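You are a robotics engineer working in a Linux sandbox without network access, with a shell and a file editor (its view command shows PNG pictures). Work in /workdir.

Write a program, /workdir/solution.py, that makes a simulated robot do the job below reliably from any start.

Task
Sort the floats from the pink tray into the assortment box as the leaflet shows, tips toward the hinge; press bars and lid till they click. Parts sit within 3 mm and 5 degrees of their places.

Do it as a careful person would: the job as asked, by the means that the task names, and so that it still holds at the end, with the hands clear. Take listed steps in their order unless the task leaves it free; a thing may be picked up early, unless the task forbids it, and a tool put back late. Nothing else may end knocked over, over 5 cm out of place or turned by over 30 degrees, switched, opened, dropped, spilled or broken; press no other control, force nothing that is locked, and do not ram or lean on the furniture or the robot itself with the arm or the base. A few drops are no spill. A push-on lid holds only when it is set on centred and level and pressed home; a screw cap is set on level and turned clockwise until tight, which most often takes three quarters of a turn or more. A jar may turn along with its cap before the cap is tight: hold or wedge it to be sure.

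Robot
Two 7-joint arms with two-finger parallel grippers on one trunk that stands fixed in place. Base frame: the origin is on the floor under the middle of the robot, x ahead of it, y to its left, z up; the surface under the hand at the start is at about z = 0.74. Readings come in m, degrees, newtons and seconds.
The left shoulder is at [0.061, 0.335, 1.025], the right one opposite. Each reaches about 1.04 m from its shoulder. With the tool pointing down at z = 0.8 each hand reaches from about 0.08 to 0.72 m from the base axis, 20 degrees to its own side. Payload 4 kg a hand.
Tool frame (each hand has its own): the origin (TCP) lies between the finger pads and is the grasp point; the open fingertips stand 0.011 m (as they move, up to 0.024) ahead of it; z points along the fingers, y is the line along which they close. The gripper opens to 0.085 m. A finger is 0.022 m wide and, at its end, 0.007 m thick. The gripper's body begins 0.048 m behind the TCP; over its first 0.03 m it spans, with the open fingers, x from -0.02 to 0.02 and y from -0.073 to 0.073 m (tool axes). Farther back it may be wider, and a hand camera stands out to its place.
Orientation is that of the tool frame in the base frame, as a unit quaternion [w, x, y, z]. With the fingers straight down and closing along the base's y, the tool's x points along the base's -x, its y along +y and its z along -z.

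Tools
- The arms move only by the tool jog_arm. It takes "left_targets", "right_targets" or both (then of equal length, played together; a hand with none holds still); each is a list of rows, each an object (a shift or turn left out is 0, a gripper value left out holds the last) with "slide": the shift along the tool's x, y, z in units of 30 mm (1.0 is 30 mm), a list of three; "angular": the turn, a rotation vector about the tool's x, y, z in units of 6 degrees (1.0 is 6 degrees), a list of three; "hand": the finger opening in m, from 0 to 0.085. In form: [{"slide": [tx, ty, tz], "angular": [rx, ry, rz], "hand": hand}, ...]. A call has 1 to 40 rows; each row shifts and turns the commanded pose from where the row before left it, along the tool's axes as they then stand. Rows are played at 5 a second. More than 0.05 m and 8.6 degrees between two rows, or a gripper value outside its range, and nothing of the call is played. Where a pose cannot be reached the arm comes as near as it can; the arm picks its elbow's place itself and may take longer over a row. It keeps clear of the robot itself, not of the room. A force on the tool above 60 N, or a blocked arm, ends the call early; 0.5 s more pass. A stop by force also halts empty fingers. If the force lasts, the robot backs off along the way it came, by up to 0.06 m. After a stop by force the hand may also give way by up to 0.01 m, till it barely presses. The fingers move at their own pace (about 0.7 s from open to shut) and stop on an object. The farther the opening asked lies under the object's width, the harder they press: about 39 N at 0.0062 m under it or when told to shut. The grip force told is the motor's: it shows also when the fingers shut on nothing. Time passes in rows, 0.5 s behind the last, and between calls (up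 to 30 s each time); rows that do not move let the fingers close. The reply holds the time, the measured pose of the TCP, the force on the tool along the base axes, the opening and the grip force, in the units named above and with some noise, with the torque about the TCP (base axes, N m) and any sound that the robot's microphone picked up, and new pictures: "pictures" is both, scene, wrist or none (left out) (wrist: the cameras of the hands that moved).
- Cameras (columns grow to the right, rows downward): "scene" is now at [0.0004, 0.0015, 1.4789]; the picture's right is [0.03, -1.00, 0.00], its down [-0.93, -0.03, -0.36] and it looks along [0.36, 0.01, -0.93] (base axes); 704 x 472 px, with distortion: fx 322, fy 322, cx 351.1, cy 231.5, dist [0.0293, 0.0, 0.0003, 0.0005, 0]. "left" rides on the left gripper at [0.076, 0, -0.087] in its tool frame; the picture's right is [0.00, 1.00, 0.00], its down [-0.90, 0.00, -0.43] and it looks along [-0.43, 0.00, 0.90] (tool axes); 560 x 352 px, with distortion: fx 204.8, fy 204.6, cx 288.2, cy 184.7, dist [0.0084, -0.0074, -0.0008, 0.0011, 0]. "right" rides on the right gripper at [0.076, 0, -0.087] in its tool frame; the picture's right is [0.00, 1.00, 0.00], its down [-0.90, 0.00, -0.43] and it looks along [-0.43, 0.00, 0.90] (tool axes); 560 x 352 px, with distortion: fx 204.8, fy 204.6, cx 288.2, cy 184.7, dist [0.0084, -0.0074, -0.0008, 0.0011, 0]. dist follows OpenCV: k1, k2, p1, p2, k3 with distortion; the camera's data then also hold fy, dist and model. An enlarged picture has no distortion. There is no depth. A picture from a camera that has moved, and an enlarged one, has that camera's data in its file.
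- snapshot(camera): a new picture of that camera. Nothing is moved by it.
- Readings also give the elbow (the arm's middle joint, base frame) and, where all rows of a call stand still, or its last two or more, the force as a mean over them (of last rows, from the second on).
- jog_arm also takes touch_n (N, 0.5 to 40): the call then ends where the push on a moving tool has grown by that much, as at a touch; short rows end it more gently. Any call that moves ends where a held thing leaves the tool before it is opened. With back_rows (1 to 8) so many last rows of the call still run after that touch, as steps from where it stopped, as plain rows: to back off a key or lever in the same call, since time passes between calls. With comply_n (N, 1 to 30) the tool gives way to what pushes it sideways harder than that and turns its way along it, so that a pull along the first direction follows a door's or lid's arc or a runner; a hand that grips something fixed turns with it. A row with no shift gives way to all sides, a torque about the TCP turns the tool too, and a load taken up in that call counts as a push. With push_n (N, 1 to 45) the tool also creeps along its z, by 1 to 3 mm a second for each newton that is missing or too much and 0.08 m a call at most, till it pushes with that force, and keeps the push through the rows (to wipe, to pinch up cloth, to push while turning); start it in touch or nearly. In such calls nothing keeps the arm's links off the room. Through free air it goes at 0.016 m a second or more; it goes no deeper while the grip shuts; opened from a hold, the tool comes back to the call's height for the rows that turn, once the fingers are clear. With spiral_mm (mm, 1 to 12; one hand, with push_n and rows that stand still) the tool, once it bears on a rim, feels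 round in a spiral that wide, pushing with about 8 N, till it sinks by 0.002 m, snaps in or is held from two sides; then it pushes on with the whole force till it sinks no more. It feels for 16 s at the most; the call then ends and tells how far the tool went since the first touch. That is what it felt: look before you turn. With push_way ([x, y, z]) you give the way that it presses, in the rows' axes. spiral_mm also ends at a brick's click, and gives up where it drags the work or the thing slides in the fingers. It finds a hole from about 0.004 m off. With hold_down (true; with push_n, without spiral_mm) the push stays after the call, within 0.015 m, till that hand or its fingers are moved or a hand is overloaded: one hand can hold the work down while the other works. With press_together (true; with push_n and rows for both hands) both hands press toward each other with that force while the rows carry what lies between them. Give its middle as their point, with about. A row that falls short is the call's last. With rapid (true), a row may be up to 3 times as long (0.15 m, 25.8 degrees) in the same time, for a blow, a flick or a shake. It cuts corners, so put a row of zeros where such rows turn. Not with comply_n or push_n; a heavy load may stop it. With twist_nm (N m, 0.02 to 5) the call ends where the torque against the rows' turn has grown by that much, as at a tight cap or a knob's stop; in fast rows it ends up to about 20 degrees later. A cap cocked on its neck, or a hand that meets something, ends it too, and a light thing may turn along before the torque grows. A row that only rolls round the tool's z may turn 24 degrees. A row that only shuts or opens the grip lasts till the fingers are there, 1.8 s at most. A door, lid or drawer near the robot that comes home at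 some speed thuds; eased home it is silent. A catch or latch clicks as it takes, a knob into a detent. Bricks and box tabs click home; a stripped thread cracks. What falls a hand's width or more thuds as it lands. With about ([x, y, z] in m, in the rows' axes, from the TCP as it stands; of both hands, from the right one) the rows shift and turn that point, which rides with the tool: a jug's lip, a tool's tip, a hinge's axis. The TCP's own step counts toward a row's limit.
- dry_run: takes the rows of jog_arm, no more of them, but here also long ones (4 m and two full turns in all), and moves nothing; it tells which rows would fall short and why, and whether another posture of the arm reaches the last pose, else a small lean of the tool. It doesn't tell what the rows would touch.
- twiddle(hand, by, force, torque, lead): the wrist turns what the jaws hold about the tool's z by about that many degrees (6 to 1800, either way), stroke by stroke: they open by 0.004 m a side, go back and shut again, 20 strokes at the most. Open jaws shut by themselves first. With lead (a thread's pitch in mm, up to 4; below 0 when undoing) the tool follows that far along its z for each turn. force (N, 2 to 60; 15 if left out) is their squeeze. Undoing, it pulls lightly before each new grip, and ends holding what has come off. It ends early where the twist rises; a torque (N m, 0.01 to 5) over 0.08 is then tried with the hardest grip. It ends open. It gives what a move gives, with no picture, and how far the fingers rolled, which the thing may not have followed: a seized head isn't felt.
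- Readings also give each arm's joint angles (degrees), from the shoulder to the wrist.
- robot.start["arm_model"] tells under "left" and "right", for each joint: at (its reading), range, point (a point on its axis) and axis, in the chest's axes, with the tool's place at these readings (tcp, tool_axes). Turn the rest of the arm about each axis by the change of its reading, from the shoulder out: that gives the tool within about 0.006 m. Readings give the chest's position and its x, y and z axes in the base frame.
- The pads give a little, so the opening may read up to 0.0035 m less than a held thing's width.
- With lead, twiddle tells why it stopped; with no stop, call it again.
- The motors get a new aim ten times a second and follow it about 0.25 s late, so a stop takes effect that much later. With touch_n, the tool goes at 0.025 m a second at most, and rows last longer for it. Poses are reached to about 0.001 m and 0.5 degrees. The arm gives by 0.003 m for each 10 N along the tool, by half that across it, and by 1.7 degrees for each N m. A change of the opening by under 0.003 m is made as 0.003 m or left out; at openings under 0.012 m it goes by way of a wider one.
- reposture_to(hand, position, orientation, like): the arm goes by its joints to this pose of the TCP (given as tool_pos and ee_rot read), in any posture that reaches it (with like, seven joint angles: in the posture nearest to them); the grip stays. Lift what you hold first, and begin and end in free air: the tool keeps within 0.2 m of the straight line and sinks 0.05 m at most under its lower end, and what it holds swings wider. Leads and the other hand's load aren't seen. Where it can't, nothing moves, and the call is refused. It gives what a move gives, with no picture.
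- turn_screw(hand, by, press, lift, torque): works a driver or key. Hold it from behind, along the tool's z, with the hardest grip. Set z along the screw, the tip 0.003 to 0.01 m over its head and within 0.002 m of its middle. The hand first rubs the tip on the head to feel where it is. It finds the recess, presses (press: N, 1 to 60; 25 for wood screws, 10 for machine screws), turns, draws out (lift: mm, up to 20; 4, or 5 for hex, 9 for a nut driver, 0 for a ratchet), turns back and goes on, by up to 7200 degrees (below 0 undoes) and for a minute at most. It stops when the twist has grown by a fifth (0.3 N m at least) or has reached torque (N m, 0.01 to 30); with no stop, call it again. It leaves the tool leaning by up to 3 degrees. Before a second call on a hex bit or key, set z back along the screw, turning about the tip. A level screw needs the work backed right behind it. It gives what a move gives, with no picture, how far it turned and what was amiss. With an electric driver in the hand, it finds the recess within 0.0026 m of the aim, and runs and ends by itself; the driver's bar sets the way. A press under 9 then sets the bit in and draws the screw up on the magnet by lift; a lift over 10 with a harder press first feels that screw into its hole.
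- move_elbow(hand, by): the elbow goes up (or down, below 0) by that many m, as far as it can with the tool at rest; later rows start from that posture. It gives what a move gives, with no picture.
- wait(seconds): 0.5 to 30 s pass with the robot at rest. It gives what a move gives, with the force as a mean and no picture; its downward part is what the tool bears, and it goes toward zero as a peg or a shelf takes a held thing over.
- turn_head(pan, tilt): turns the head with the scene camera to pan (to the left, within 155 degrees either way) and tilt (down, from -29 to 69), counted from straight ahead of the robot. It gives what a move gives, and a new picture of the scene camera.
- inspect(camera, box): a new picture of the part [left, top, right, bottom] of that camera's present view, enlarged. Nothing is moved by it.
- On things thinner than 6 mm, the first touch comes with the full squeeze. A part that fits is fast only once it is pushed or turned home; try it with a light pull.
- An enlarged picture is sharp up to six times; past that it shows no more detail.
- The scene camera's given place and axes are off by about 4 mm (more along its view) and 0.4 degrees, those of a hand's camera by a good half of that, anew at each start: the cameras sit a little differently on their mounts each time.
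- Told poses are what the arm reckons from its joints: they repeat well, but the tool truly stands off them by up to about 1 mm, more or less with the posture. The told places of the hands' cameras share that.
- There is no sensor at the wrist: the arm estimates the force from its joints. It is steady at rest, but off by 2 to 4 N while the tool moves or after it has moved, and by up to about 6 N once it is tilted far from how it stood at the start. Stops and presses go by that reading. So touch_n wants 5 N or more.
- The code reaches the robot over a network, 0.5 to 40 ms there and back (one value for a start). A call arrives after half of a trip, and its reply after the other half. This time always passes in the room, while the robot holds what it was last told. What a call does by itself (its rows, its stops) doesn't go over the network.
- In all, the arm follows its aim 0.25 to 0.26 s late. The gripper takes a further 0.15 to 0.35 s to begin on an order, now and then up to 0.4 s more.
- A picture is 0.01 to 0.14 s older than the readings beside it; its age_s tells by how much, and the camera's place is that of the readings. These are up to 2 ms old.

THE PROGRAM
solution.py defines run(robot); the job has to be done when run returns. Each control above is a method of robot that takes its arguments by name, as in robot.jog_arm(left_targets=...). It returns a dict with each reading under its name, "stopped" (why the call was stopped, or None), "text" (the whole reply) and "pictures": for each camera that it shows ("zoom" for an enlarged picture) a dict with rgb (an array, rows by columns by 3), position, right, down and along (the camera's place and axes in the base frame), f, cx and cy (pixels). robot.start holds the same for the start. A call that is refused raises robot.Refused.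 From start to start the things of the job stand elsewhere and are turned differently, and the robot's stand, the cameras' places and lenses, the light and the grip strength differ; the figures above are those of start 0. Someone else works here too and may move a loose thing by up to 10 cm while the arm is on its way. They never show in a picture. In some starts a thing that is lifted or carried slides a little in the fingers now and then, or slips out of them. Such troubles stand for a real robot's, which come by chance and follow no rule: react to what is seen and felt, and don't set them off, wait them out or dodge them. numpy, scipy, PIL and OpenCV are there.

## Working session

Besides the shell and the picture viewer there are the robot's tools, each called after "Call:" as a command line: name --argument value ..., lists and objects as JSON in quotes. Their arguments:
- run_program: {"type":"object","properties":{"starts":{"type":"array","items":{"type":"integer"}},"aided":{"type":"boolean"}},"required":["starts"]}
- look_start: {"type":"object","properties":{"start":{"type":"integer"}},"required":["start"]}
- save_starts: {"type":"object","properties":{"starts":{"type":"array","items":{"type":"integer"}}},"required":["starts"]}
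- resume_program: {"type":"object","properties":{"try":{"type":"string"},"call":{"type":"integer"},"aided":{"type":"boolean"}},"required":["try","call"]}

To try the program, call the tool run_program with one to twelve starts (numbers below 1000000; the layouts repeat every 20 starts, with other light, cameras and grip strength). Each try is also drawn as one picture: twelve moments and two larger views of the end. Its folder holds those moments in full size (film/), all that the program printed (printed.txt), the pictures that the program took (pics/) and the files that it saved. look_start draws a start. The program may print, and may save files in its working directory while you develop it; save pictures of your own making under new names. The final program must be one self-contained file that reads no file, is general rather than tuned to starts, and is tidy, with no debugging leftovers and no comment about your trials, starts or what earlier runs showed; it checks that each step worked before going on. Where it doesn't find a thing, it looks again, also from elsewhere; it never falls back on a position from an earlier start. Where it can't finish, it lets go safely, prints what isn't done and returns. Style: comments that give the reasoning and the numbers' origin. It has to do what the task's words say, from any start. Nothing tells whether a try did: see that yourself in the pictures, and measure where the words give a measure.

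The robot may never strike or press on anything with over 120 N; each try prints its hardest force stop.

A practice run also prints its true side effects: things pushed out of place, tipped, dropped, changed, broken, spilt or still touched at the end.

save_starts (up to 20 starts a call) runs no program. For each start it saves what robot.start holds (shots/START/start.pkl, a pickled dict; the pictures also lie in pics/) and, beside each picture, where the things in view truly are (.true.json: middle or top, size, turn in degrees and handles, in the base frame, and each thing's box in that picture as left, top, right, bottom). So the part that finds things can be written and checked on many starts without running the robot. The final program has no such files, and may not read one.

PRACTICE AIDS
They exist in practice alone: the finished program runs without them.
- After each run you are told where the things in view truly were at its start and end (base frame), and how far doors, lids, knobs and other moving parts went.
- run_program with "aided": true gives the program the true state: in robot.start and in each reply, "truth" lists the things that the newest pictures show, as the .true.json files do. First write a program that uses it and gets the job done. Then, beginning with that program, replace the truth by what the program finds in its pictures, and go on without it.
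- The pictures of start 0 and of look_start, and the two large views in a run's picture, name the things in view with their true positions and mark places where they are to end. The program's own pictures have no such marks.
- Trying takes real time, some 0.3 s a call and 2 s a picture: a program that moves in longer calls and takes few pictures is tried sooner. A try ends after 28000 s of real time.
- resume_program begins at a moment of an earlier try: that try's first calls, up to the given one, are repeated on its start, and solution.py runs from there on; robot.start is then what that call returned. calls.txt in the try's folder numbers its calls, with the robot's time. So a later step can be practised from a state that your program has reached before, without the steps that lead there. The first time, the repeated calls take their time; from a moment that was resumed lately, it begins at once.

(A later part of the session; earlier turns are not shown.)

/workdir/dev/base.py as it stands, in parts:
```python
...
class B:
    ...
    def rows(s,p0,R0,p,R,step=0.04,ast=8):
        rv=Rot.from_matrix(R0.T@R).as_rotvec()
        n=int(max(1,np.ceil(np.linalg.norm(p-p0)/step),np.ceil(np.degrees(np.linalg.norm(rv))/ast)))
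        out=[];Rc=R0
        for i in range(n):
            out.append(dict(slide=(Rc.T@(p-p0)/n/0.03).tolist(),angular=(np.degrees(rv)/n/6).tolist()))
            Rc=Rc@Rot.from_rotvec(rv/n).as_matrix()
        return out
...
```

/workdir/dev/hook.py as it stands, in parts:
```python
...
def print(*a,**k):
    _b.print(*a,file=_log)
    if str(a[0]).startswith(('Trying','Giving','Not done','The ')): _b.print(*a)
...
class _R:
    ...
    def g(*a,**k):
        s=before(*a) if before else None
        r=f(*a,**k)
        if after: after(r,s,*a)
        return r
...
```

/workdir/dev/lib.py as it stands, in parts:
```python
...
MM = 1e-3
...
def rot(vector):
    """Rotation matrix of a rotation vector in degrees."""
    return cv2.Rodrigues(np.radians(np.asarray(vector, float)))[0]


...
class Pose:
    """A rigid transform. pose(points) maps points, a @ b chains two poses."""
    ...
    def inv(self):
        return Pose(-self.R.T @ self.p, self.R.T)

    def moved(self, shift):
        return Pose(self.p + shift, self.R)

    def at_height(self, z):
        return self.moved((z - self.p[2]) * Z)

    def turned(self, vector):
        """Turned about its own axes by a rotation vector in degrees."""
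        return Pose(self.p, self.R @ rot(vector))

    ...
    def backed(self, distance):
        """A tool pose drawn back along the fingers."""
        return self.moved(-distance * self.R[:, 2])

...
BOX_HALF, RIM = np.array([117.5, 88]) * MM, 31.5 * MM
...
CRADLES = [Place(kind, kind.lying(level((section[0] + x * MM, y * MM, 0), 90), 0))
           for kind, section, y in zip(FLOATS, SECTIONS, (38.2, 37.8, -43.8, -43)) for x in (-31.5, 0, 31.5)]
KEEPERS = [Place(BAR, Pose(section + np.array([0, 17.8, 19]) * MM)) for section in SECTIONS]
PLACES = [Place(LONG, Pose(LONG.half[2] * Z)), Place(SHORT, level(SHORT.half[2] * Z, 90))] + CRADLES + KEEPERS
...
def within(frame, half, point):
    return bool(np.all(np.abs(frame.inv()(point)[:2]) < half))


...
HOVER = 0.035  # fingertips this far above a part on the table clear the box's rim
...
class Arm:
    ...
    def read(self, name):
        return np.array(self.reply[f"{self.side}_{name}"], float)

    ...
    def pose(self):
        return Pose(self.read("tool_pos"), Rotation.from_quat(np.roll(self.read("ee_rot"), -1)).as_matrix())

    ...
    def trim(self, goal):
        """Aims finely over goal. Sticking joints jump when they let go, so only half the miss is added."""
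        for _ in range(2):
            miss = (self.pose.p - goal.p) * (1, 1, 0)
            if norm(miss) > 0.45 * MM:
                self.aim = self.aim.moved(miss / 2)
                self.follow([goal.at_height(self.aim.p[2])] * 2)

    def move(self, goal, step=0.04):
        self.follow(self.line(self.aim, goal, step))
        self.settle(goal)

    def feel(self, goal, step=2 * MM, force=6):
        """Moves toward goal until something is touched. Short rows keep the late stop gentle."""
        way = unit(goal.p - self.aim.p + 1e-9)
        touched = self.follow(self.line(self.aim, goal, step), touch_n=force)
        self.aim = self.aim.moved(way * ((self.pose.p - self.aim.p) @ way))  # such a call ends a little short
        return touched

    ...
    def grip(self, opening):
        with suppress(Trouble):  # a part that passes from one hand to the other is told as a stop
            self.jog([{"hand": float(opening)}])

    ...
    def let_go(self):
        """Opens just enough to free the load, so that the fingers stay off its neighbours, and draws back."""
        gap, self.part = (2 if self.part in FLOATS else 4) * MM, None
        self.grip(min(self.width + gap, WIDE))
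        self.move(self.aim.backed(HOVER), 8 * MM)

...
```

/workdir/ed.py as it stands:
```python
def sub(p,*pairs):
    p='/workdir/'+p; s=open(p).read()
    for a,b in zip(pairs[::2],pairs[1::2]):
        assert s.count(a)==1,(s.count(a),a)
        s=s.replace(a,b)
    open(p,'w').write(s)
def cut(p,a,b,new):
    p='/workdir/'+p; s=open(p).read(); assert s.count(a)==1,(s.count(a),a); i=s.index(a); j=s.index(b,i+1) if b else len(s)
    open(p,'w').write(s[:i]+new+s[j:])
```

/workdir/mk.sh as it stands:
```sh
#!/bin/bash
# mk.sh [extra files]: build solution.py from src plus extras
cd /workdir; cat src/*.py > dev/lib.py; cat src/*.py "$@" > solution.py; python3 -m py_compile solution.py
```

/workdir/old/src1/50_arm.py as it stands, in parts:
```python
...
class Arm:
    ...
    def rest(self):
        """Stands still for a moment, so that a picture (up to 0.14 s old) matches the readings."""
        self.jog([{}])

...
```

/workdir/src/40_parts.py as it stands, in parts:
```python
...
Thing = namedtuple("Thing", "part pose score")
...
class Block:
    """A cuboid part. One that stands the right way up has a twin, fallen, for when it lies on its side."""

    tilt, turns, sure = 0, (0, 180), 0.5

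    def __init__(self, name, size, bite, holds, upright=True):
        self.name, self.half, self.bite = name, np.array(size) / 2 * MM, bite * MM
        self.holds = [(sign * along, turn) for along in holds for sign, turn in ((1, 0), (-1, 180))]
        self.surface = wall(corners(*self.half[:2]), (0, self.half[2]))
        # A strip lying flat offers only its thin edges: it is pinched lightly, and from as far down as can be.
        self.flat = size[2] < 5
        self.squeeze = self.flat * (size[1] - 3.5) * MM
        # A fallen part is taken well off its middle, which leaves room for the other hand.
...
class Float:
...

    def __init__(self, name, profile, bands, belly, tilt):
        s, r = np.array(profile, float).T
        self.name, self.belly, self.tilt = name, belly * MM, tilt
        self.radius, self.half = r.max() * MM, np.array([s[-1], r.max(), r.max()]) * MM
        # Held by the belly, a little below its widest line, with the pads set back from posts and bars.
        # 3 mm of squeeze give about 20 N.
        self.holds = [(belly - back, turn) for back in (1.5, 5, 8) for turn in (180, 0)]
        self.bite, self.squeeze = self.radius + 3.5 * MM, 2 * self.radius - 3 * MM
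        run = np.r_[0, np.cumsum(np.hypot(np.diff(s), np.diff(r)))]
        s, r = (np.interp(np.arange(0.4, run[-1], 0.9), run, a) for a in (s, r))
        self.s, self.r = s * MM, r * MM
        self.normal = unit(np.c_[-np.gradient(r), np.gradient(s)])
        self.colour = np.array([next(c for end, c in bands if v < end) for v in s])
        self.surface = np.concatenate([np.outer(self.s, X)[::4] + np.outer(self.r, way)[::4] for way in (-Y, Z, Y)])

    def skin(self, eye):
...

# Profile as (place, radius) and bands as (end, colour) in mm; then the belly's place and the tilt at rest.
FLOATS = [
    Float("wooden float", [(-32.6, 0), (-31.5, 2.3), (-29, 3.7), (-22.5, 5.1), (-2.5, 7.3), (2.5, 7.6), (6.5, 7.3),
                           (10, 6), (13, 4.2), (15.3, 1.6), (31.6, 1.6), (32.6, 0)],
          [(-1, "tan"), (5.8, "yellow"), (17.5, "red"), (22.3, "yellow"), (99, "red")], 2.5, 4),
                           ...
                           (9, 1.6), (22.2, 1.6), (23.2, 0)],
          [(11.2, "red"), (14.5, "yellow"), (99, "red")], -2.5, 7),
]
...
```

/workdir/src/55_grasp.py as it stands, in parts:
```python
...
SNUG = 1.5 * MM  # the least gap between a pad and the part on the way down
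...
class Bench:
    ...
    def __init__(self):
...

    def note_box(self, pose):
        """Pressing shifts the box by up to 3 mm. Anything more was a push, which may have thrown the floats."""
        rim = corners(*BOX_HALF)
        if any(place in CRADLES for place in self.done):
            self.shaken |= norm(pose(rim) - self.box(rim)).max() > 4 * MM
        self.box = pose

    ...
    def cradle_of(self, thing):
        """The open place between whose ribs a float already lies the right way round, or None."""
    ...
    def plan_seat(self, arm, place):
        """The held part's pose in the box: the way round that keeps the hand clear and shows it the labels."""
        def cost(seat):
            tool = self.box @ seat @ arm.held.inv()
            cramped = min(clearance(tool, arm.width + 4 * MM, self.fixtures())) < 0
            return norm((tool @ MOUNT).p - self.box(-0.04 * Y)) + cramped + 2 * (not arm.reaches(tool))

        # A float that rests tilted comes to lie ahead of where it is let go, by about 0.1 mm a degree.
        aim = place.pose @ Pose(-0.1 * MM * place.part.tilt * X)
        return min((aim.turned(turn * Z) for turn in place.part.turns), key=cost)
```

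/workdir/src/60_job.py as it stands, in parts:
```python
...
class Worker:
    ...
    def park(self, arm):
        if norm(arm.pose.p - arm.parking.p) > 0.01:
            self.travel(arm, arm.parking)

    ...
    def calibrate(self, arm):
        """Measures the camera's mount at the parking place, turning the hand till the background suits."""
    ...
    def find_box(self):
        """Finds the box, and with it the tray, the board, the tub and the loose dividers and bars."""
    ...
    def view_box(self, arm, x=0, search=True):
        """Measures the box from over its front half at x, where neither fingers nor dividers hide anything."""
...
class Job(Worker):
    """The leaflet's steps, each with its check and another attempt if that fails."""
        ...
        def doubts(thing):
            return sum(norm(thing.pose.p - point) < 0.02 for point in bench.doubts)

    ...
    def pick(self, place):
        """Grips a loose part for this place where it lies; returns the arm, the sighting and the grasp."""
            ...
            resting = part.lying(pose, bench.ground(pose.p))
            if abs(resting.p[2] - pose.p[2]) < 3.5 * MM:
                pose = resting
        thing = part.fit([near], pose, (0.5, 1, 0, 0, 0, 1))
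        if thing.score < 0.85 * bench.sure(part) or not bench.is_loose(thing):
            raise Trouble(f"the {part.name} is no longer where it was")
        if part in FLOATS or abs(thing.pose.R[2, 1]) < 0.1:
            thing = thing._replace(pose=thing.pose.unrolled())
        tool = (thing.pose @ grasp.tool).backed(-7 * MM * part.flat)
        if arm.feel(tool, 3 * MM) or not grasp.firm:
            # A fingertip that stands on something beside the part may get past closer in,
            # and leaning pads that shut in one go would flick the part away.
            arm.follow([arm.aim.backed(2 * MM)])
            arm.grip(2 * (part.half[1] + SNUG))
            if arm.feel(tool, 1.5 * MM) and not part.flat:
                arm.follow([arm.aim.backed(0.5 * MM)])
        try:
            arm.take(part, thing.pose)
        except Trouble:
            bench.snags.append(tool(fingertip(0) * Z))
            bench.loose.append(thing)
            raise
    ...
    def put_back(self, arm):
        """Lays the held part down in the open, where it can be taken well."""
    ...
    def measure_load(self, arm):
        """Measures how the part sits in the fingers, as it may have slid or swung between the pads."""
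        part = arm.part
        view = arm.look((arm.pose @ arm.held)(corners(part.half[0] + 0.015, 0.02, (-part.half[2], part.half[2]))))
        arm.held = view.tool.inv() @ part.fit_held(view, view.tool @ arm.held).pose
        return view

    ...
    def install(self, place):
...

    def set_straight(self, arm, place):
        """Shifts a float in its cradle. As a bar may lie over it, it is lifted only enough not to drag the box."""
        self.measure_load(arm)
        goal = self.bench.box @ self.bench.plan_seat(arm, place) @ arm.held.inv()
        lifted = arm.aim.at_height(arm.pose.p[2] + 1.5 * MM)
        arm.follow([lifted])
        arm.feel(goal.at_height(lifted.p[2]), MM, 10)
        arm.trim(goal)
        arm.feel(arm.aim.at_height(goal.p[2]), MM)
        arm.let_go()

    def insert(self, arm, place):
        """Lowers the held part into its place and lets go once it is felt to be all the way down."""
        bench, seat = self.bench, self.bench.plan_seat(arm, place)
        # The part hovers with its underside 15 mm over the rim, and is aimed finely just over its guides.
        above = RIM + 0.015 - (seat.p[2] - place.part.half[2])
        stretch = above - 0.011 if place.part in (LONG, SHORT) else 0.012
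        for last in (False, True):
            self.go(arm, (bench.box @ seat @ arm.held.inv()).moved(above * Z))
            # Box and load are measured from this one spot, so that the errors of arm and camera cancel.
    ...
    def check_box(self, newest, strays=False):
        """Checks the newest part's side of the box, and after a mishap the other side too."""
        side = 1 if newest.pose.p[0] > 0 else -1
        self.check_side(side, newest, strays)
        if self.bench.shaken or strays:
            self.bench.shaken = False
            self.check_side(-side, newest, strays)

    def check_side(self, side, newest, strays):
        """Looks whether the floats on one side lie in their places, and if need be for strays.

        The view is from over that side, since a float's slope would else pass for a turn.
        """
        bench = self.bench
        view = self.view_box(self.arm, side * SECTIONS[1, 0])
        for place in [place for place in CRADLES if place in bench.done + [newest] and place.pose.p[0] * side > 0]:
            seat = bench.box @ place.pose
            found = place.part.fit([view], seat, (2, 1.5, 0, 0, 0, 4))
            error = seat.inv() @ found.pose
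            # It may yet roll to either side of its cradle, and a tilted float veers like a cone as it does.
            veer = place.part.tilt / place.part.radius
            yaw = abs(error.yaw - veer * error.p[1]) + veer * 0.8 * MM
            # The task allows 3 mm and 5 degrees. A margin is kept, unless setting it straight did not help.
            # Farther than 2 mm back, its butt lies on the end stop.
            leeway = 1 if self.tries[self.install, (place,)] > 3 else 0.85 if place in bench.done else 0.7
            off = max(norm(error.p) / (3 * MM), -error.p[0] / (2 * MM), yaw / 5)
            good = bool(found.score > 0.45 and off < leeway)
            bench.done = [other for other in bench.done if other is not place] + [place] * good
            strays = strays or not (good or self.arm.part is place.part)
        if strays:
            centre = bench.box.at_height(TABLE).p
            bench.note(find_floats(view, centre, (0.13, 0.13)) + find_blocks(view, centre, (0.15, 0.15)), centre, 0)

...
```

```bash
cd /workdir && cat > om.py <<'E'
import sys,re,glob,numpy as np
np.set_printoptions(suppress=True,precision=1,linewidth=170)
kind=sys.argv[1]; rows=[]
for r in sorted(sum([glob.glob('runs/'+a+'*') for a in sys.argv[2:]],[])):
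    t=open(r+'/log.txt').read(); prev=[]; seen=set()
    for p in re.split(r'^(?===)',t,flags=re.M)[1:]:
        h=p.split('\n')[0].split()
        if h[1]!='install' or h[3]!=kind: continue
        n=int(h[2]); k=(n-2)%3
        tail=p.split('- check_box')[-1]
        chk=[[float(x) for x in re.split('[ |]',m)] for m in re.findall(r'chk %s float \((.*?)\)'%kind,tail)]
        if '- insert' in p and 'put_back' not in p and 'FORCED' not in p and n not in seen and len(chk)==k+1 and len(prev)==k:
            ins=p.split('- insert')[-1].split('- check_box')[0]
            ld=[float(x) for x in re.split('[ |]',re.search(r'load \((.*?)\)',ins).group(1))]
            m=[m for m in re.finditer(r'jog#\d+ . 1  t\d+ \[(.*?)\] y\S+ w(\S+) g[01] F \[(.*?)\]',ins)][0]
            z=float(m.group(1).split()[2]); F=float(m.group(3).split()[2])
            b0=re.findall(r'fit_box box \((\S+) (\S+) .*err \[(.*?)\]',ins)[-1]; b1=re.findall(r'fit_box box \((\S+) (\S+) .*err \[(.*?)\]',tail)[0]
            mv=np.hypot(float(b0[0])-float(b1[0]),float(b0[1])-float(b1[1]))
            nb=(prev[-1][1],chk[-2][5]-prev[-1][5]) if k else (np.nan,np.nan)
            rows.append([int(r.split('start')[1]),k,ld[2],z,F,float(m.group(2)),mv,chk[-1][0],chk[-1][1],chk[-1][5],*nb])
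        seen.add(n); prev=chk
R=np.array(rows); R=R[np.argsort(R[:,4])]
print('start k heldz z F w boxmv | x y yaw | nb_y nb_dyaw')
if len(R)<70 and kind=='orange': print('\n'.join(' '.join('%g'%round(v,1) for v in r) for r in R))
for name,m in (('F<2.5',R[:,4]<2.5),('F>2.5',R[:,4]>=2.5),('k0',R[:,1]==0),('k1',R[:,1]==1),('k2',R[:,1]==2)):
    print(name,m.sum(),'mean',np.nanmean(R[m,6:],0),'sd',np.nanstd(R[m,6:],0))
E
python3 om.py orange 025 026 031; for k in wooden lime; do python3 om.py $k 025 026 031; done
```

```text
Traceback (most recent call last):
  File "/workdir/om.py", line 14, in <module>
    ld=[float(x) for x in re.split('[ |]',re.search(r'load \((.*?)\)',ins).group(1))]
                                          ^^^^^^^^^^^^^^^^^^^^^^^^^^^^^^^^^^^^^^
AttributeError: 'NoneType' object has no attribute 'group'
Traceback (most recent call last):
  File "/workdir/om.py", line 15, in <module>
    m=[m for m in re.finditer(r'jog#\d+ . 1  t\d+ \[(.*?)\] y\S+ w(\S+) g[01] F \[(.*?)\]',ins)][0]
      ~~~~~~~~~~~~~~~~~~~~~~~~~~~~~~~~~~~~~~~~~~~~~~~~~~~~~~~~~~~~~~~~~~~~~~~~~~~~~~~~~~~~~~~~~~^^^
IndexError: list index out of range
Traceback (most recent call last):
  File "/workdir/om.py", line 14, in <module>
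    ld=[float(x) for x in re.split('[ |]',re.search(r'load \((.*?)\)',ins).group(1))]
                                          ^^^^^^^^^^^^^^^^^^^^^^^^^^^^^^^^^^^^^^
AttributeError: 'NoneType' object has no attribute 'group'
```

```bash
cd /workdir && sed -i "s/^            ld=\[float/            if 'load (' not in ins or not re.search(r' 1  t.* g[01] F',ins): continue\n            ld=[float/" om.py; python3 om.py orange 025 026 031 2>&1 | grep -v Warn | paste - - - | column -t -s$'\t' | cut -c1-220; for k in wooden lime; do python3 om.py $k 025 026 031 2>/dev/null; done
```

```text
start k heldz z F w boxmv | x y yaw | nb_y nb_dyaw
F<2.5 45 mean [ 0.4  0.4  0.2 -0.1  0.1  0.1] sd [0.3 0.6 0.5 0.9 0.6 0.1]
F>2.5 15 mean [0.7 0.4 0.1 0.  0.1 0.2] sd [0.4 0.5 0.6 1.7 0.5 0.2]
k0 19 mean [ 0.6  0.2  0.2 -0.2  nan  nan] sd [0.4 0.5 0.5 1.4 nan nan]
k1 20 mean [ 0.4  0.6  0.1 -0.1  0.1  0.1] sd [0.2 0.6 0.6 0.9 0.5 0.1]
k2 21 mean [0.6 0.5 0.2 0.1 0.  0.1] sd [0.4 0.5 0.5 1.2 0.6 0.2]
start k heldz z F w boxmv | x y yaw | nb_y nb_dyaw
F<2.5 49 mean [ 0.7  0.   0.1 -0.   0.1  0.1] sd [0.5 1.1 0.5 0.8 0.5 0.2]
F>2.5 7 mean [ 0.8 -0.5 -0.1 -0.3  0.2  0.1] sd [0.4 0.8 0.6 0.6 0.6 0.2]
k0 20 mean [0.6 0.  0.4 0.2 nan nan] sd [0.2 1.  0.6 0.7 nan nan]
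k1 18 mean [ 1.   0.2 -0.2  0.   0.4  0.1] sd [0.7 1.3 0.5 0.6 0.4 0.2]
k2 18 mean [ 0.6 -0.4  0.  -0.5 -0.2 -0. ] sd [0.3 0.8 0.2 1.  0.5 0.2]bash: column: command not found
```

```bash
cd /workdir; python3 om.py orange 025 026 031 2>/dev/null | paste -d'|' - - - | cut -c1-220
```

```text
start k heldz z F w boxmv | x y yaw | nb_y nb_dyaw|118 0 19.8 773.3 -1.7 18.4 0.4 0.8 0.8 -1.9 nan nan|118 2 19.6 773.1 -1.3 18.7 1 -0.4 0.2 0.4 0.6 1.7
114 2 20.7 773.7 -1.1 18.5 0.9 -0.4 0.4 -0.5 1 -0.5|110 1 20.1 773.5 -1 18.5 1.8 -1.4 -0.5 -1.9 0.6 -0.2|7 2 19.9 773.4 -0.8 18.3 0.6 -0.7 0.3 -1.4 1 4.2
7 1 20.3 774 -0.7 18.3 1.2 -1.2 1 -1.4 0.5 -1.6|111 1 19.8 773.6 -0.6 18.4 0.4 0 0.9 -0.7 0.7 0.2|13 0 19.6 772.9 0 18.3 0.5 -0.4 -0.3 -1.1 nan nan
0 0 19.5 773.4 0.1 18.7 0.5 -0.1 0.4 -1 nan nan|7 0 20.8 773.9 0.2 18.3 0.4 -0.8 0.5 1.5 nan nan|110 2 20.9 772.9 0.2 18.5 0.9 -0.6 1.1 6.9 -0.5 3.7
4 0 19.6 773.4 0.2 18.7 1.3 -0.5 -0.4 -2.1 nan nan|13 2 20.6 774.6 0.2 18.7 0.9 0.2 -0.8 -3.5 0 -0.1|114 0 20.5 773.6 0.3 18.9 0.8 -1.3 -0 -0.2 nan nan
6 0 20.2 773.5 0.3 18.3 0.4 -1.2 0 1.7 nan nan|23 0 19.5 773.1 0.4 18.3 0.8 -0.2 0.6 -0.5 nan nan|107 0 20.2 772.8 0.4 18.9 0.9 -1.2 -1.2 0.1 nan nan
0 2 19.9 773.4 0.4 18.4 0.7 -0.7 1.1 -1 -1 -0.2|13 1 20.4 772.8 0.6 18.3 0.6 0.2 0 0.9 -0.3 0.4|1 2 19.8 773.5 0.7 18.5 0.7 0.3 1.8 -0.9 0.8 1
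113 1 18.6 773.5 0.8 18.7 0.3 0.2 0.1 0.7 0.6 0.4|107 2 20.2 772.5 0.9 18.4 0.8 0.1 0.2 0.2 1.1 0.2|107 1 20.7 772.7 1 18.4 1 0.2 1.1 1.6 -1.2 2.1
111 0 20.8 773.5 1 18.4 0.5 -1.2 0.7 0.3 nan nan|103 1 20.9 773.6 1.1 18.4 0.6 -0.1 0.5 -0.6 0.2 -5.2|103 2 20.2 773.6 1.1 18.4 0.4 0.2 0.3 -1 -0.9 4.1
119 2 19.9 773.7 1.4 18.4 0.8 -0.7 -0.1 -0.9 -0.1 -0.1|111 2 20.6 773.3 1.5 18.4 0.6 -0.9 1.7 0.8 0.9 0.2|15 1 20.1 773 1.5 18.9 0.8 -1.1 0.3 -0.9 0.6 0.5
4 1 20.8 773 1.7 18.5 1.1 -1.3 0.5 0.6 -0.4 1.3|1 1 20.5 773.8 1.8 18.5 0.6 0.2 0.8 0.1 0.3 0|106 0 20.4 773.5 1.8 18.4 1.9 -1 0.2 1.9 nan nan
1 0 19.6 773.7 2.1 18.5 1 0.4 0.3 0.2 nan nan|119 1 19.8 773.9 2.2 18.4 1.3 1 -0.1 -1.5 0.5 -0.3|106 1 19.1 773.4 2.3 18.4 0.8 -0.9 1.1 -0.7 0.2 2.2
110 0 20.1 772.9 2.3 17.8 0.4 -1.3 0.6 2.9 nan nan|16 1 19.7 772.9 2.3 18.4 1.4 -0.5 0.7 -1.1 -0.3 -2.8|118 1 21.1 773 2.4 18.7 0.1 -1.1 0.6 2.6 0.8 0
2 0 19.6 773.4 2.5 18.7 0.6 -0.9 -0.6 0.1 nan nan|102 1 19.9 773.4 2.8 18.4 0.6 -1.3 0.1 -0.2 0.5 0.1|0 1 20.5 773.1 2.9 18.4 1.4 -1.1 -0.7 -2.3 0.4 -7.9
15 0 19.8 773 2.9 18.4 1.1 0.3 0.6 -1.2 nan nan|114 1 20.8 773.4 3 18.5 0.9 0.8 1 0.1 -0 -0.1|16 2 20.4 772.7 3.1 18.4 0.9 -0.1 0.1 1.7 0.7 -0.3
6 2 20.9 773.3 3.2 18.3 1.1 -1.1 -0.2 -0.2 -0.9 0.9|2 1 19.8 773.4 3.3 18.5 0.6 -0.3 0.8 -0.2 -0.6 -0.6|103 0 20.9 773.6 3.5 18.4 0.8 -0.1 0.2 -1.8 nan nan
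4 2 20.1 773.1 3.6 18.7 0.9 -0.2 0.1 -3 0.5 0.1|16 0 20.4 772.9 3.7 18.4 0.6 0.3 -0.3 0.1 nan nan|23 2 20.5 773 3.7 18.3 0.6 -1 -0.5 -1.3 0.3 0.2
106 2 20.4 773.2 3.7 18.4 1.1 -0.4 -0.5 -2.7 1.1 -4.8|23 1 20.9 772.8 3.8 18.9 0.4 -0.6 0.3 -0.7 0.6 1.1|102 0 20.6 773.4 3.9 18.4 0.3 -0.9 0.5 -0.5 nan nan
119 0 20.6 773.6 4.2 21.2 1.8 -1.4 -0.8 -2.7 nan nan|6 1 20.2 773 4.2 18.3 0.7 -0.8 -0.9 -1.5 0 -0.2|102 2 20.4 773.3 4.3 18.9 1.5 -0.6 1.4 0 0.1 1.8
113 0 20.3 773.4 4.3 18.3 0.6 -0.9 0.6 3 nan nan|113 2 19.8 773.2 4.4 18.7 1.6 -1.1 1.9 6.8 0.1 7.5|2 2 20.5 773.6 5.5 18.5 0.8 -1 -0.5 0.1 0.8 0.1
F<2.5 38 mean [ 0.8 -0.5  0.4 -0.   0.2  0.4] sd [0.4 0.6 0.6 1.8 0.6 2. ]|F>2.5 21 mean [ 0.9 -0.6  0.1 -0.3  0.3 -0.1] sd [0.4 0.6 0.7 2.1 0.5 3.2]|k0 20 mean [ 0.8 -0.6  0.1 -0.1  nan  nan] sd [0.4 0.7 0.5 1.6 nan nan
k1 20 mean [ 0.8 -0.5  0.4 -0.4  0.2 -0.5] sd [0.4 0.7 0.6 1.2 0.5 2.3]|k2 19 mean [ 0.9 -0.5  0.4  0.   0.3  1. ] sd [0.3 0.4 0.8 2.7 0.7 2.5]|
```

```bash
cd /workdir && cat > e.py <<'E'
from ed import *
sub('src/40_parts.py','''    def __init__(self, name, profile, bands, belly, tilt):
        s, r = np.array(profile, float).T
        self.name, self.belly, self.tilt = name, belly * MM, tilt
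''','''    def __init__(self, name, profile, bands, belly, tilt, creep=0, drop=0):
        s, r = np.array(profile, float).T
        self.name, self.belly, self.tilt, self.creep, self.drop = name, belly * MM, tilt, creep, drop * MM
''','''self.radius + 3.5 * MM, 2 * self.radius - 3 * MM''','''self.radius + (self.drop or 3.5 * MM), 2 * self.radius - 3 * MM''',
'''# Profile as (place, radius) and bands as (end, colour) in mm; then the belly's place and the tilt at rest.
''','''# Profile as (place, radius) and bands as (end, colour) in mm; then the belly's place and the tilt at rest.
# The orange float rests on one point, so each snap of a bar or the lid rocks it round by creep degrees.
# It is also so fat that the fingers clear its neighbours only if it is let go drop mm above the floor.
''','''(99, "red")], -2.5, 7),''','''(99, "red")], -2.5, 7, creep=0.45, drop=2.5),''',
'''    tilt, turns, sure = 0, (0, 180), 0.5
''','''    tilt = creep = drop = 0
    turns, sure = (0, 180), 0.5
''','''        self.surface = np.concatenate([np.outer(self.s, X)[::4] + np.outer(self.r, way)[::4] for way in (-Y, Z, Y)])
''','''        self.surface = np.concatenate([(np.outer(self.s, X) + np.outer(self.r, rot(angle * X) @ Y))[::4]
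                                       for angle in range(0, 181, 45)])
''')
sub('src/55_grasp.py','''        aim = place.pose @ Pose(-0.1 * MM * place.part.tilt * X)
        return min((aim.turned(turn * Z) for turn in place.part.turns), key=cost)''','''        part = place.part
        aim = (place.pose @ Pose(-0.1 * MM * part.tilt * X)).moved(part.drop * Z)
        return min((aim.turned((turn - self.creep_ahead(part)) * Z) for turn in part.turns), key=cost)''',
'''    def note_box(self, pose):''','''    def creep_ahead(self, part):
        """How far the bars that are still to be snapped on, and the lid, will turn a placed part."""
        return part.creep * (1 + sum(place in KEEPERS for place in self.todo))

    def note_box(self, pose):''')
cut('src/60_job.py','''            veer = place.part.tilt / place.part.radius''','''            off = max(''','''            rolls = np.array([-0.8 * MM, 0.8 * MM, error.p[1]]) - error.p[1]
            yaw = np.abs(error.yaw + bench.creep_ahead(place.part) + place.part.tilt * rolls / place.part.radius).max()
            # The task allows 3 mm and 5 degrees. A margin is kept, unless setting it straight does not help.
            # Farther than 2 mm back, its butt lies on the end stop.
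            leeway = max(0.8 if place in bench.done else 0.7, self.tries[self.install, (place,)] / 6)
''')
cut('src/60_job.py','''    def set_straight(self''','''    def insert(self''','''    def set_straight(self, arm, place):
        """Shifts a float within its cradle, without lifting it, as a bar may lie over it."""
        self.measure_load(arm)
        goal = self.bench.box @ self.bench.plan_seat(arm, place) @ arm.held.inv()
        arm.feel(goal.at_height(arm.pose.p[2] + 0.3 * MM), MM, 10)
        arm.trim(goal)
        arm.let_go()

''')
sub('src/60_job.py','''        tool = (thing.pose @ grasp.tool).backed(-7 * MM * part.flat)
''','''        tool = (thing.pose @ grasp.tool).backed(-7 * MM * part.flat)
        if bench.cradle_of(thing):
            # Fingertips that end at its widest line stay off its neighbours, and off the ribs, which would drag the box.
            tool = tool.backed(part.bite - part.radius)
            arm.grip(2 * (part.radius + SNUG))
''')
E
python3 e.py; cat > dev/orange2.py <<'E'

def _w(self):
    b=self.bench; self.calibrate(self.left); self.park(self.right); self.find_box(); self.view_box(self.left)
    PLACES[:]=CRADLES[9:]+CRADLES[6:9]; co=b.cradle_of
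    for r in range(4):
        group=PLACES[:3] if r<3 else PLACES[3:]
        def force(n): b.done=list(group[:n]); b.loose=[t for t in b.loose if not within(b.box,BOX_HALF,t.pose.p)]; b.shaken=False; self.tries.clear(); b.doubts.clear()
        def grab(place):
            force(3); b.done.remove(place); b.loose.append(Thing(place.part,b.box@place.pose,1)); return self.pick(place)[0]
        for k,place in enumerate(group):
            force(k); self.install(place)
        for k,place in enumerate(group):
            print('== straight',k)
            try: self.set_straight(grab(place),place)
            except Trouble as t: print('Trying',t)
            force(3); self.check_box(place)
        b.cradle_of=lambda t:None
        for k,place in enumerate(group*(r<2)):
            print('== out',k); arm=grab(place); arm.move(arm.aim.backed(HOVER),8*MM); self.put_back(arm)
        b.cradle_of=co
Job.work=_w
E
./mk.sh dev/hook.py dev/orange2.py
```

```text
(no output)
```

Call:
run_program --starts '[113,118,110,107]' --aided true

```text
start 113: the program ran to its end; ended at 1076 s after 661 calls; force stops 0; side effects: none; picture: runs/032_start113/film.png
truly, at the start (base frame, m): assortment box middle [0.485, 0.049, 0.757], turned -2.0 degrees; big wooden float middle [0.623, 0.232, 0.751], turned -7.0 degrees; big wooden float middle [0.623, 0.343, 0.751], turned 13.0 degrees; big wooden float middle [0.451, 0.232, 0.751], turned -169.0 degrees; big pink float middle [0.623, 0.288, 0.75], turned 170.0 degrees; big pink float middle [0.623, 0.397, 0.75], turned -7.0 degrees; big pink float middle [0.451, 0.288, 0.75], turned 7.0 degrees; big lime float middle [0.538, 0.397, 0.751], turned 177.0 degrees; big lime float middle [0.452, 0.342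, 0.751], turned 178.0 degrees; big lime float middle [0.45, 0.398, 0.751], turned -16.0 degrees; big orange float middle [0.535, 0.343, 0.753], turned -3.0 degrees; big orange float middle [0.535, 0.233, 0.753], turned -13.0 degrees; big orange float middle [0.507, 0.297, 0.753], turned -82.0 degrees; long divider middle [0.522, -0.145, 0.761], turned 0.0 degrees; short divider middle [0.522, -0.185, 0.761], turned 0.0 degrees; keeper bar middle [0.4, -0.322, 0.754], turned 87.0 degrees
truly, at the end (base frame, m): assortment box middle [0.484, 0.048, 0.757], turned -2.0 degrees; big wooden float middle [0.623, 0.367, 0.751], turned -7.0 degrees; big wooden float middle [0.624, 0.477, 0.751], turned 12.0 degrees; big wooden float middle [0.451, 0.367, 0.751], turned -169.0 degrees; big pink float middle [0.623, 0.422, 0.75], turned 170.0 degrees; big pink float middle [0.624, 0.532, 0.75], turned -7.0 degrees; big pink float middle [0.448, 0.422, 0.75], turned 7.0 degrees; big lime float middle [0.424, 0.007, 0.75], turned 88.0 degrees; big lime float middle [0.454, 0.005, 0.75], turned 88.0 degrees; big lime float middle [0.392, 0.008, 0.75], turned 87.0 degrees; big orange float middle [0.51, 0.004, 0.752], turned 88.0 degrees; big orange float middle [0.54, 0.003, 0.752], turned 88.0 degrees; big orange float middle [0.571, 0.001, 0.752], turned 88.0 degrees; long divider middle [0.522, -0.145, 0.761], turned 0.0 degrees; short divider middle [0.522, -0.185, 0.761], turned 0.0 degrees; keeper bar middle [0.4, -0.322, 0.754], turned 87.0 degrees
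Not done: orange float, orange float, orange float, lid

start 118: the program ran to its end; ended at 1015 s after 656 calls; force stops 0; side effects: none; picture: runs/032_start118/film.png
truly, at the start (base frame, m): assortment box middle [0.361, -0.006, 0.757], turned -89.0 degrees; big wooden float middle [0.523, 0.183, 0.751], turned -7.0 degrees; big wooden float middle [0.523, 0.293, 0.751], turned 13.0 degrees; big wooden float middle [0.35, 0.183, 0.751], turned -169.0 degrees; big pink float middle [0.523, 0.238, 0.75], turned 170.0 degrees; big pink float middle [0.523, 0.348, 0.75], turned -7.0 degrees; big pink float middle [0.351, 0.238, 0.75], turned 7.0 degrees; big lime float middle [0.438, 0.348, 0.751], turned 177.0 degrees; big lime float middle [0.352, 0.293, 0.751], turned 178.0 degrees; big lime float middle [0.35, 0.348, 0.751], turned -16.0 degrees; big orange float middle [0.435, 0.293, 0.753], turned -3.0 degrees; big orange float middle [0.435, 0.183, 0.753], turned -13.0 degrees; big orange float middle [0.453, 0.238, 0.753], turned 108.0 degrees; long divider middle [0.42, -0.191, 0.761], turned 1.0 degrees; short divider middle [0.42, -0.231, 0.761], turned 1.0 degrees; keeper bar middle [0.524, -0.431, 0.746], turned -154.0 degrees
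truly, at the end (base frame, m): assortment box middle [0.361, -0.005, 0.757], turned -90.0 degrees; big wooden float middle [0.523, 0.206, 0.751], turned -7.0 degrees; big wooden float middle [0.523, 0.317, 0.751], turned 12.0 degrees; big wooden float middle [0.35, 0.207, 0.751], turned -169.0 degrees; big pink float middle [0.522, 0.262, 0.75], turned 170.0 degrees; big pink float middle [0.523, 0.371, 0.75], turned -7.0 degrees; big pink float middle [0.351, 0.262, 0.75], turned 7.0 degrees; big lime float middle [0.316, 0.052, 0.75], turned 1.0 degrees; big lime float middle [0.316, 0.021, 0.75], turned 1.0 degrees; big lime float middle [0.316, 0.084, 0.75], turned 2.0 degrees; big orange float middle [0.319, -0.033, 0.752], turned 0.0 degrees; big orange float middle [0.318, -0.064, 0.752], turned 1.0 degrees; big orange float middle [0.319, -0.096, 0.752], turned 0.0 degrees; long divider middle [0.42, -0.191, 0.761], turned 1.0 degrees; short divider middle [0.42, -0.231, 0.761], turned 1.0 degrees; keeper bar middle [0.524, -0.431, 0.746], turned -154.0 degrees
Not done: orange float, orange float, orange float, lid

start 110: the program ran to its end; ended at 1075 s after 675 calls; force stops 0; side effects: none; picture: runs/032_start110/film.png
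truly, at the start (base frame, m): assortment box middle [0.456, 0.007, 0.757], turned -5.0 degrees; big wooden float middle [0.558, 0.181, 0.751], turned -9.0 degrees; big wooden float middle [0.562, 0.291, 0.751], turned 10.0 degrees; big wooden float middle [0.385, 0.187, 0.751], turned -171.0 degrees; big pink float middle [0.559, 0.236, 0.75], turned 168.0 degrees; big pink float middle [0.564, 0.346, 0.75], turned -9.0 degrees; big pink float middle [0.388, 0.243, 0.75], turned 5.0 degrees; big lime float middle [0.478, 0.349, 0.751], turned 175.0 degrees; big lime float middle [0.39, 0.297, 0.751], turned 176.0 degrees; big lime float middle [0.391, 0.353, 0.751], turned -18.0 degrees; big orange float middle [0.474, 0.294, 0.753], turned -5.0 degrees; big orange float middle [0.47, 0.185, 0.753], turned -15.0 degrees; big orange float middle [0.472, 0.239, 0.753], turned 12.0 degrees; long divider middle [0.472, -0.195, 0.761], turned 0.0 degrees; short divider middle [0.472, -0.235, 0.761], turned 0.0 degrees; keeper bar middle [0.462, -0.49, 0.746], turned 170.0 degrees
truly, at the end (base frame, m): assortment box middle [0.455, 0.007, 0.757], turned -5.0 degrees; big wooden float middle [0.564, 0.323, 0.751], turned -9.0 degrees; big wooden float middle [0.568, 0.433, 0.751], turned 10.0 degrees; big wooden float middle [0.391, 0.33, 0.751], turned -171.0 degrees; big pink float middle [0.565, 0.378, 0.75], turned 168.0 degrees; big pink float middle [0.57, 0.488, 0.75], turned -9.0 degrees; big pink float middle [0.394, 0.385, 0.75], turned 5.0 degrees; big lime float middle [0.392, -0.031, 0.75], turned 83.0 degrees; big lime float middle [0.423, -0.035, 0.75], turned 85.0 degrees; big lime float middle [0.361, -0.029, 0.75], turned 84.0 degrees; big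 orange float middle [0.479, -0.037, 0.752], turned 85.0 degrees; big orange float middle [0.508, -0.043, 0.752], turned 85.0 degrees; big orange float middle [0.541, -0.045, 0.752], turned 85.0 degrees; long divider middle [0.472, -0.195, 0.761], turned 0.0 degrees; short divider middle [0.472, -0.235, 0.761], turned 0.0 degrees; keeper bar middle [0.462, -0.49, 0.746], turned 170.0 degrees
Not done: orange float, orange float, orange float, lid

start 107: the program ran to its end; ended at 1033 s after 658 calls; force stops 0; side effects: none; picture: runs/032_start107/film.png
truly, at the start (base frame, m): assortment box middle [0.502, 0.029, 0.757], turned -84.0 degrees; big wooden float middle [0.623, 0.233, 0.751], turned -7.0 degrees; big wooden float middle [0.623, 0.343, 0.751], turned 13.0 degrees; big wooden float middle [0.45, 0.233, 0.751], turned -169.0 degrees; big pink float middle [0.623, 0.288, 0.75], turned 170.0 degrees; big pink float middle [0.623, 0.398, 0.75], turned -7.0 degrees; big pink float middle [0.451, 0.288, 0.75], turned 7.0 degrees; big lime float middle [0.538, 0.398, 0.751], turned 177.0 degrees; big lime float middle [0.452, 0.343, 0.751], turned 178.0 degrees; big lime float middle [0.45, 0.398, 0.751], turned -16.0 degrees; big orange float middle [0.535, 0.343, 0.753], turned -3.0 degrees; big orange float middle [0.535, 0.233, 0.753], turned -13.0 degrees; big orange float middle [0.535, 0.287, 0.753], turned 14.0 degrees; long divider middle [0.522, -0.145, 0.761], turned 0.0 degrees; short divider middle [0.522, -0.185, 0.761], turned 0.0 degrees; keeper bar middle [0.671, -0.33, 0.746], turned 94.0 degrees
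truly, at the end (base frame, m): assortment box middle [0.501, 0.031, 0.757], turned -85.0 degrees; big wooden float middle [0.622, 0.255, 0.751], turned -7.0 degrees; big wooden float middle [0.623, 0.365, 0.751], turned 12.0 degrees; big wooden float middle [0.449, 0.256, 0.751], turned -170.0 degrees; big pink float middle [0.622, 0.31, 0.75], turned 170.0 degrees; big pink float middle [0.623, 0.42, 0.75], turned -7.0 degrees; big pink float middle [0.45, 0.312, 0.75], turned 7.0 degrees; big lime float middle [0.449, 0.117, 0.75], turned 5.0 degrees; big lime float middle [0.454, 0.053, 0.75], turned 6.0 degrees; big lime float middle [0.452, 0.085, 0.75], turned 7.0 degrees; big orange float middle [0.467, -0.063, 0.752], turned 5.0 degrees; big orange float middle [0.464, -0.032, 0.752], turned 5.0 degrees; big orange float middle [0.462, -0.001, 0.752], turned 5.0 degrees; long divider middle [0.522, -0.145, 0.761], turned 0.0 degrees; short divider middle [0.522, -0.185, 0.761], turned 0.0 degrees; keeper bar middle [0.671, -0.33, 0.746], turned 94.0 degrees
Not done: orange float, orange float, orange float, lid
```

```bash
cd /workdir && cat > oc2.sh <<'E'
for r in runs/$1*; do echo -n "$r"; grep "^== \|chk \|Trying" $r/log.txt | tr -d '()' | sed 's/|/ /g' | awk '/== out/{next} /Trying/{printf "!"; next} /==/{printf (($3%3==0&&$2=="install")?"\n":"") " %s:", substr($2,1,1); next}{printf "[%s %s]", $5,$9}'; echo; done
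E
bash oc2.sh 032; grep -A14 "== straight" runs/032_start110/log.txt | grep -v "seen\|view" | cut -c1-130 | head -12;  awk '/== straight/{p=1} /== out|== install/{p=0} p' runs/032_start110/log.txt | grep "^  load\|n': 10" | cut -c1-110 | head -12
```

```text
runs/032_start107
 i:[0.4 -0.6] i:[0.3 -0.4][-0.0 -2.8] i:[0.4 -0.3][0.1 -2.8][0.7 0.1] s:[-0.5 0.4][-0.1 -2.8][0.4 -0.1] s:[-0.5 0.2][0.3 -1.1][0.5 -0.0] s:[-0.4 0.1][0.4 -1.2][0.8 -1.5]
 i:[-0.2 -1.1] i:[-0.4 0.1][0.3 1.6] i:[-0.3 -0.6][0.3 1.9][0.4 -1.1] s:[0.3 0.5][0.3 2.0][0.3 -1.1] s:[0.3 0.5][0.6 -0.5][0.3 -1.0] s:[0.3 0.4][0.5 -0.5][0.6 -0.6]
 i:[-0.4 -2.3] i:[-0.4 -2.3][-0.3 -2.3] i:[0.4 -2.2][0.3 -2.3][0.2 -0.5] s:[-1.0 0.3][0.2 -2.3][0.2 -0.5] s:[-0.9 -0.9][-0.7 -1.3][0.1 -0.4] s:[-1.1 -0.2][-0.8 -1.0][0.3 -0.8]
 i:[0.2 -1.2] i:[0.2 -1.2][-0.2 0.5] i:[0.2 -1.2][-0.3 0.7][-0.1 -0.8] s:[0.5 0.4][-0.3 0.5][-0.1 -0.8] s:[0.4 0.5][0.4 1.4][-0.2 -0.7] s:[0.5 0.3][0.5 1.2][-0.1 0.8]
runs/032_start110
 i:[-0.1 -1.9] i:[-0.3 -0.9][-0.2 -1.6] i:[-0.4 -1.3][-0.2 -1.7][-0.3 -0.5] s:[0.2 0.2][-0.3 -1.7][-0.4 -0.1] s:[0.1 0.3][0.3 -0.8][-0.4 -0.4] s:[0.4 0.5][-0.3 -1.6][0.1 0.3]
 i:[-0.1 -0.8] i:[-0.1 -1.3][-0.9 -2.8] i:[-0.1 -0.8][-0.9 -2.4][-0.1 -1.0] s:[0.5 0.2][-0.9 -2.1][-0.2 -1.2] s:[0.5 0.2][0.2 2.4][-0.2 -0.2] s:[0.6 0.1][1.1 4.2][0.5 -1.1]
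 i:[-0.9 -1.3] i:[-0.8 -1.3][-0.2 -1.2] i:[-0.8 -0.5][-0.3 -1.2][0.0 -0.4] s:[-1.1 -0.9][-0.4 -1.3][-0.1 -0.3] s:[-1.1 -0.7][0.6 0.9][-0.1 -0.4] s:[-1.2 -0.8][0.7 -0.9][-0.2 -0.6]
 i:[-0.5 1.1] i:[-0.7 1.0][1.0 -0.5] i:[-0.5 1.1][1.2 -0.8][-0.7 0.2] s:[-0.0 -1.4][0.9 -0.7][-0.9 0.1] s:[0.2 -1.5][0.4 -1.5][1.9 1.7] s:[0.1 -1.4][0.3 -1.4][0.9 -0.2]
runs/032_start113
 i:[-0.7 -1.3] i:[-0.7 -0.8][-0.1 -6.7] i:[-0.7 -0.6][-0.2 -6.3][-0.7 -1.1] s:[0.4 -0.6][-0.2 -6.1][-0.7 -1.1] s:[0.5 0.2][-0.1 -0.4][-0.6 -1.1] s:[0.2 -0.7][-0.5 -0.5][-0.2 3.7]
 i:[0.4 -0.6] i:[0.6 0.2][-0.7 -4.4] i:[0.5 0.1][-0.8 -4.6][-0.3 1.6] s:[-0.0 -0.9][-0.7 -4.1][-0.4 1.9] s:[-0.0 -1.0][0.3 -1.0][-0.4 1.8] s:[-0.1 -1.1][0.2 -0.9][-0.1 -0.3]
 i:[0.0 -1.0] i:[-0.0 -0.7][0.0 -0.7] i:[-0.1 -1.1][-0.0 -1.2][0.5 -1.5] s:[-0.3 -0.1][-0.2 -1.3][0.4 -1.3] s:[-0.3 -0.1][0.0 -0.6][0.1 -1.3] s:[-0.3 -0.0][0.1 -0.2][0.5 -0.6]
 i:[0.5 0.6] i:[0.4 0.9][0.7 -0.3] i:[0.5 0.7][0.8 -0.6][-0.3 1.2] s:[0.1 -0.5][0.7 -0.3][-0.3 1.2] s:[-0.0 -0.7][-0.6 0.5][-0.3 0.9] s:[0.1 -0.4][-0.6 0.5][0.6 0.9]
runs/032_start118
 i:[0.1 -1.6] i:[-0.2 -1.6][0.6 -1.4] i:[0.2 -1.7][0.8 0.5][0.6 -0.6] s:[0.2 0.5][0.7 0.7][0.4 -0.4] s:[0.1 0.6][-0.1 -1.1][0.3 -0.4] s:[0.1 0.6][-0.3 0.8][0.4 -1.7]
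 i:[0.6 1.4] i:[0.6 1.5][0.5 -0.9] i:[0.5 1.6][0.5 -0.9][0.1 -1.6] s:[-0.3 1.1][0.2 -0.8][-0.2 -1.7] s:[-0.5 1.2][0.1 0.8][-0.3 -1.5] s:[-0.3 1.4][0.5 -1.0][0.8 -1.0]
 i:[0.2 1.5] i:[0.2 1.5][0.6 0.5] i:[0.1 1.5][0.5 0.5][0.3 -0.9] s:[-0.3 0.4][0.5 0.6][0.2 -1.0] s:[-0.4 0.3][0.2 0.8][0.2 -0.8] s:[-0.3 0.2][0.2 0.8][0.2 -1.3]
 i:[-0.8 -0.6] i:[-0.7 -0.6][-0.8 -0.7] i:[-0.7 -0.6][-0.8 -0.5][0.0 -0.2] s:[-0.2 1.6][-0.8 -0.7][-0.0 -0.3] s:[-0.3 1.6][-0.5 0.4][-0.1 -0.5] s:[-0.2 1.6][-0.4 0.4][0.1 0.1]
== straight 0
   jog#108 l 15  t196 [479.1 -38.  881.5] y-5 w18.5 g0 F [ 0.2  0.1 -1.6] j [ 48  42  12 -29]  
  grasp ('(-1.4 -0.0 21.3|-0.0 -173.0 -0.0)', 20, True, 2.7)
   jog#110 l 15  t201 [478.7 -41.5 807.5] y-96 w18.5 g0 F [ 0.8 -0.7 -0.7] j [ 35  48 -11  46]  
   jog#111 l 1  t202 [478.7 -41.7 808. ] y-96 w18.5 g0 F [ 0.9 -0.7 -0.8] j [ 35  48 -11  46]  
  fit pick orange float (479.5 -37.5 752.7|5.2 -5.7 83.6) 0.93 d (-0.0 -0.3 0.9|0.0 -0.0 -0.2) err [-0.5  0.5  0.7] -0
  fit pick orange float (479.6 -37.5 751.6|5.1 -5.7 83.9) 0.97 d (-0.0 -0.1 0.0|0.0 -0.0 0.3) err [-0.4  0.5 -0.4] -0
   jog#113 l 1  t203 [478.7 -41.7 808. ] y-96 w18.5 g0 F [ 0.9 -0.7 -0.8] j [ 35  48 -11  46]  
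   jog#114 l 11 {'touch_n': 6} t206 [479.  -41.5 774.5] y-96 w18.5 g0 F [ 0.6 -1.7 -0.6] j [ 35  51 -11  45]  
   jog#115 l 1  t207 [479.  -41.8 774.4] y-96 w16.8 g17 F [ 0.9 -1.5 -1. ] j [ 35  51 -11  45]  
--
== straight 1
  load (-4.5 0.1 22.7|-0.2 172.8 -0.1) change (0.2 0.1 0.1|-0.0 -0.3 0.0)
   jog#118 l 1 {'touch_n': 10} t209 [478.1 -42.5 774.8] y-95 w16.8 g17 F [ 1.  -0.9 -1.8] j [ 35  51 -11  45] 
  load (-4.0 0.1 22.5|-0.7 172.9 -0.1) change (-0.1 0.1 0.1|0.0 -0.2 0.1)
   jog#136 l 1 {'touch_n': 10} t232 [510.4 -44.8 775.6] y-95 w16.8 g17 F [ 0.1 -0.4 -1.4] j [ 34  53 -10  47] 
  load (-3.0 -0.1 23.7|-1.0 172.6 0.0) change (0.0 -0.1 0.5|0.0 -0.2 -0.1)
   jog#154 l 2 {'touch_n': 10} t256 [541.9 -44.6 776.3] y-95 w16.8 g17 F [ 0.5 -0.8 -0.1] j [ 32  56 -10  50] 
  load (-3.4 0.1 23.4|0.3 172.8 0.5) change (0.1 0.1 0.2|-0.0 -0.2 0.3)
   jog#309 l 1 {'touch_n': 10} t514 [479.1 -41.1 775.2] y-96 w16.8 g17 F [-0.6 -1.1  0.3] j [ 30  52 -20  39] 
  load (-4.3 0.1 23.1|-0.7 172.7 -8.7) change (0.4 0.1 -0.2|0.0 0.1 0.0)
   jog#325 l 2 {'touch_n': 10} t536 [507.6 -44.8 774.7] y-95 w16.8 g17 F [ 0.2 -1.4  0.1] j [ 31  52 -17  35] 
  load (-3.9 0.1 22.4|0.7 172.6 0.0) change (-0.0 0.1 0.2|0.0 -0.2 0.4)
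   jog#341 l 1 {'touch_n': 10} t558 [541.4 -46.8 774.2] y-96 w16.8 g17 F [ 0.7 -1.2 -0.5] j [ 28  58 -20  45] 
```

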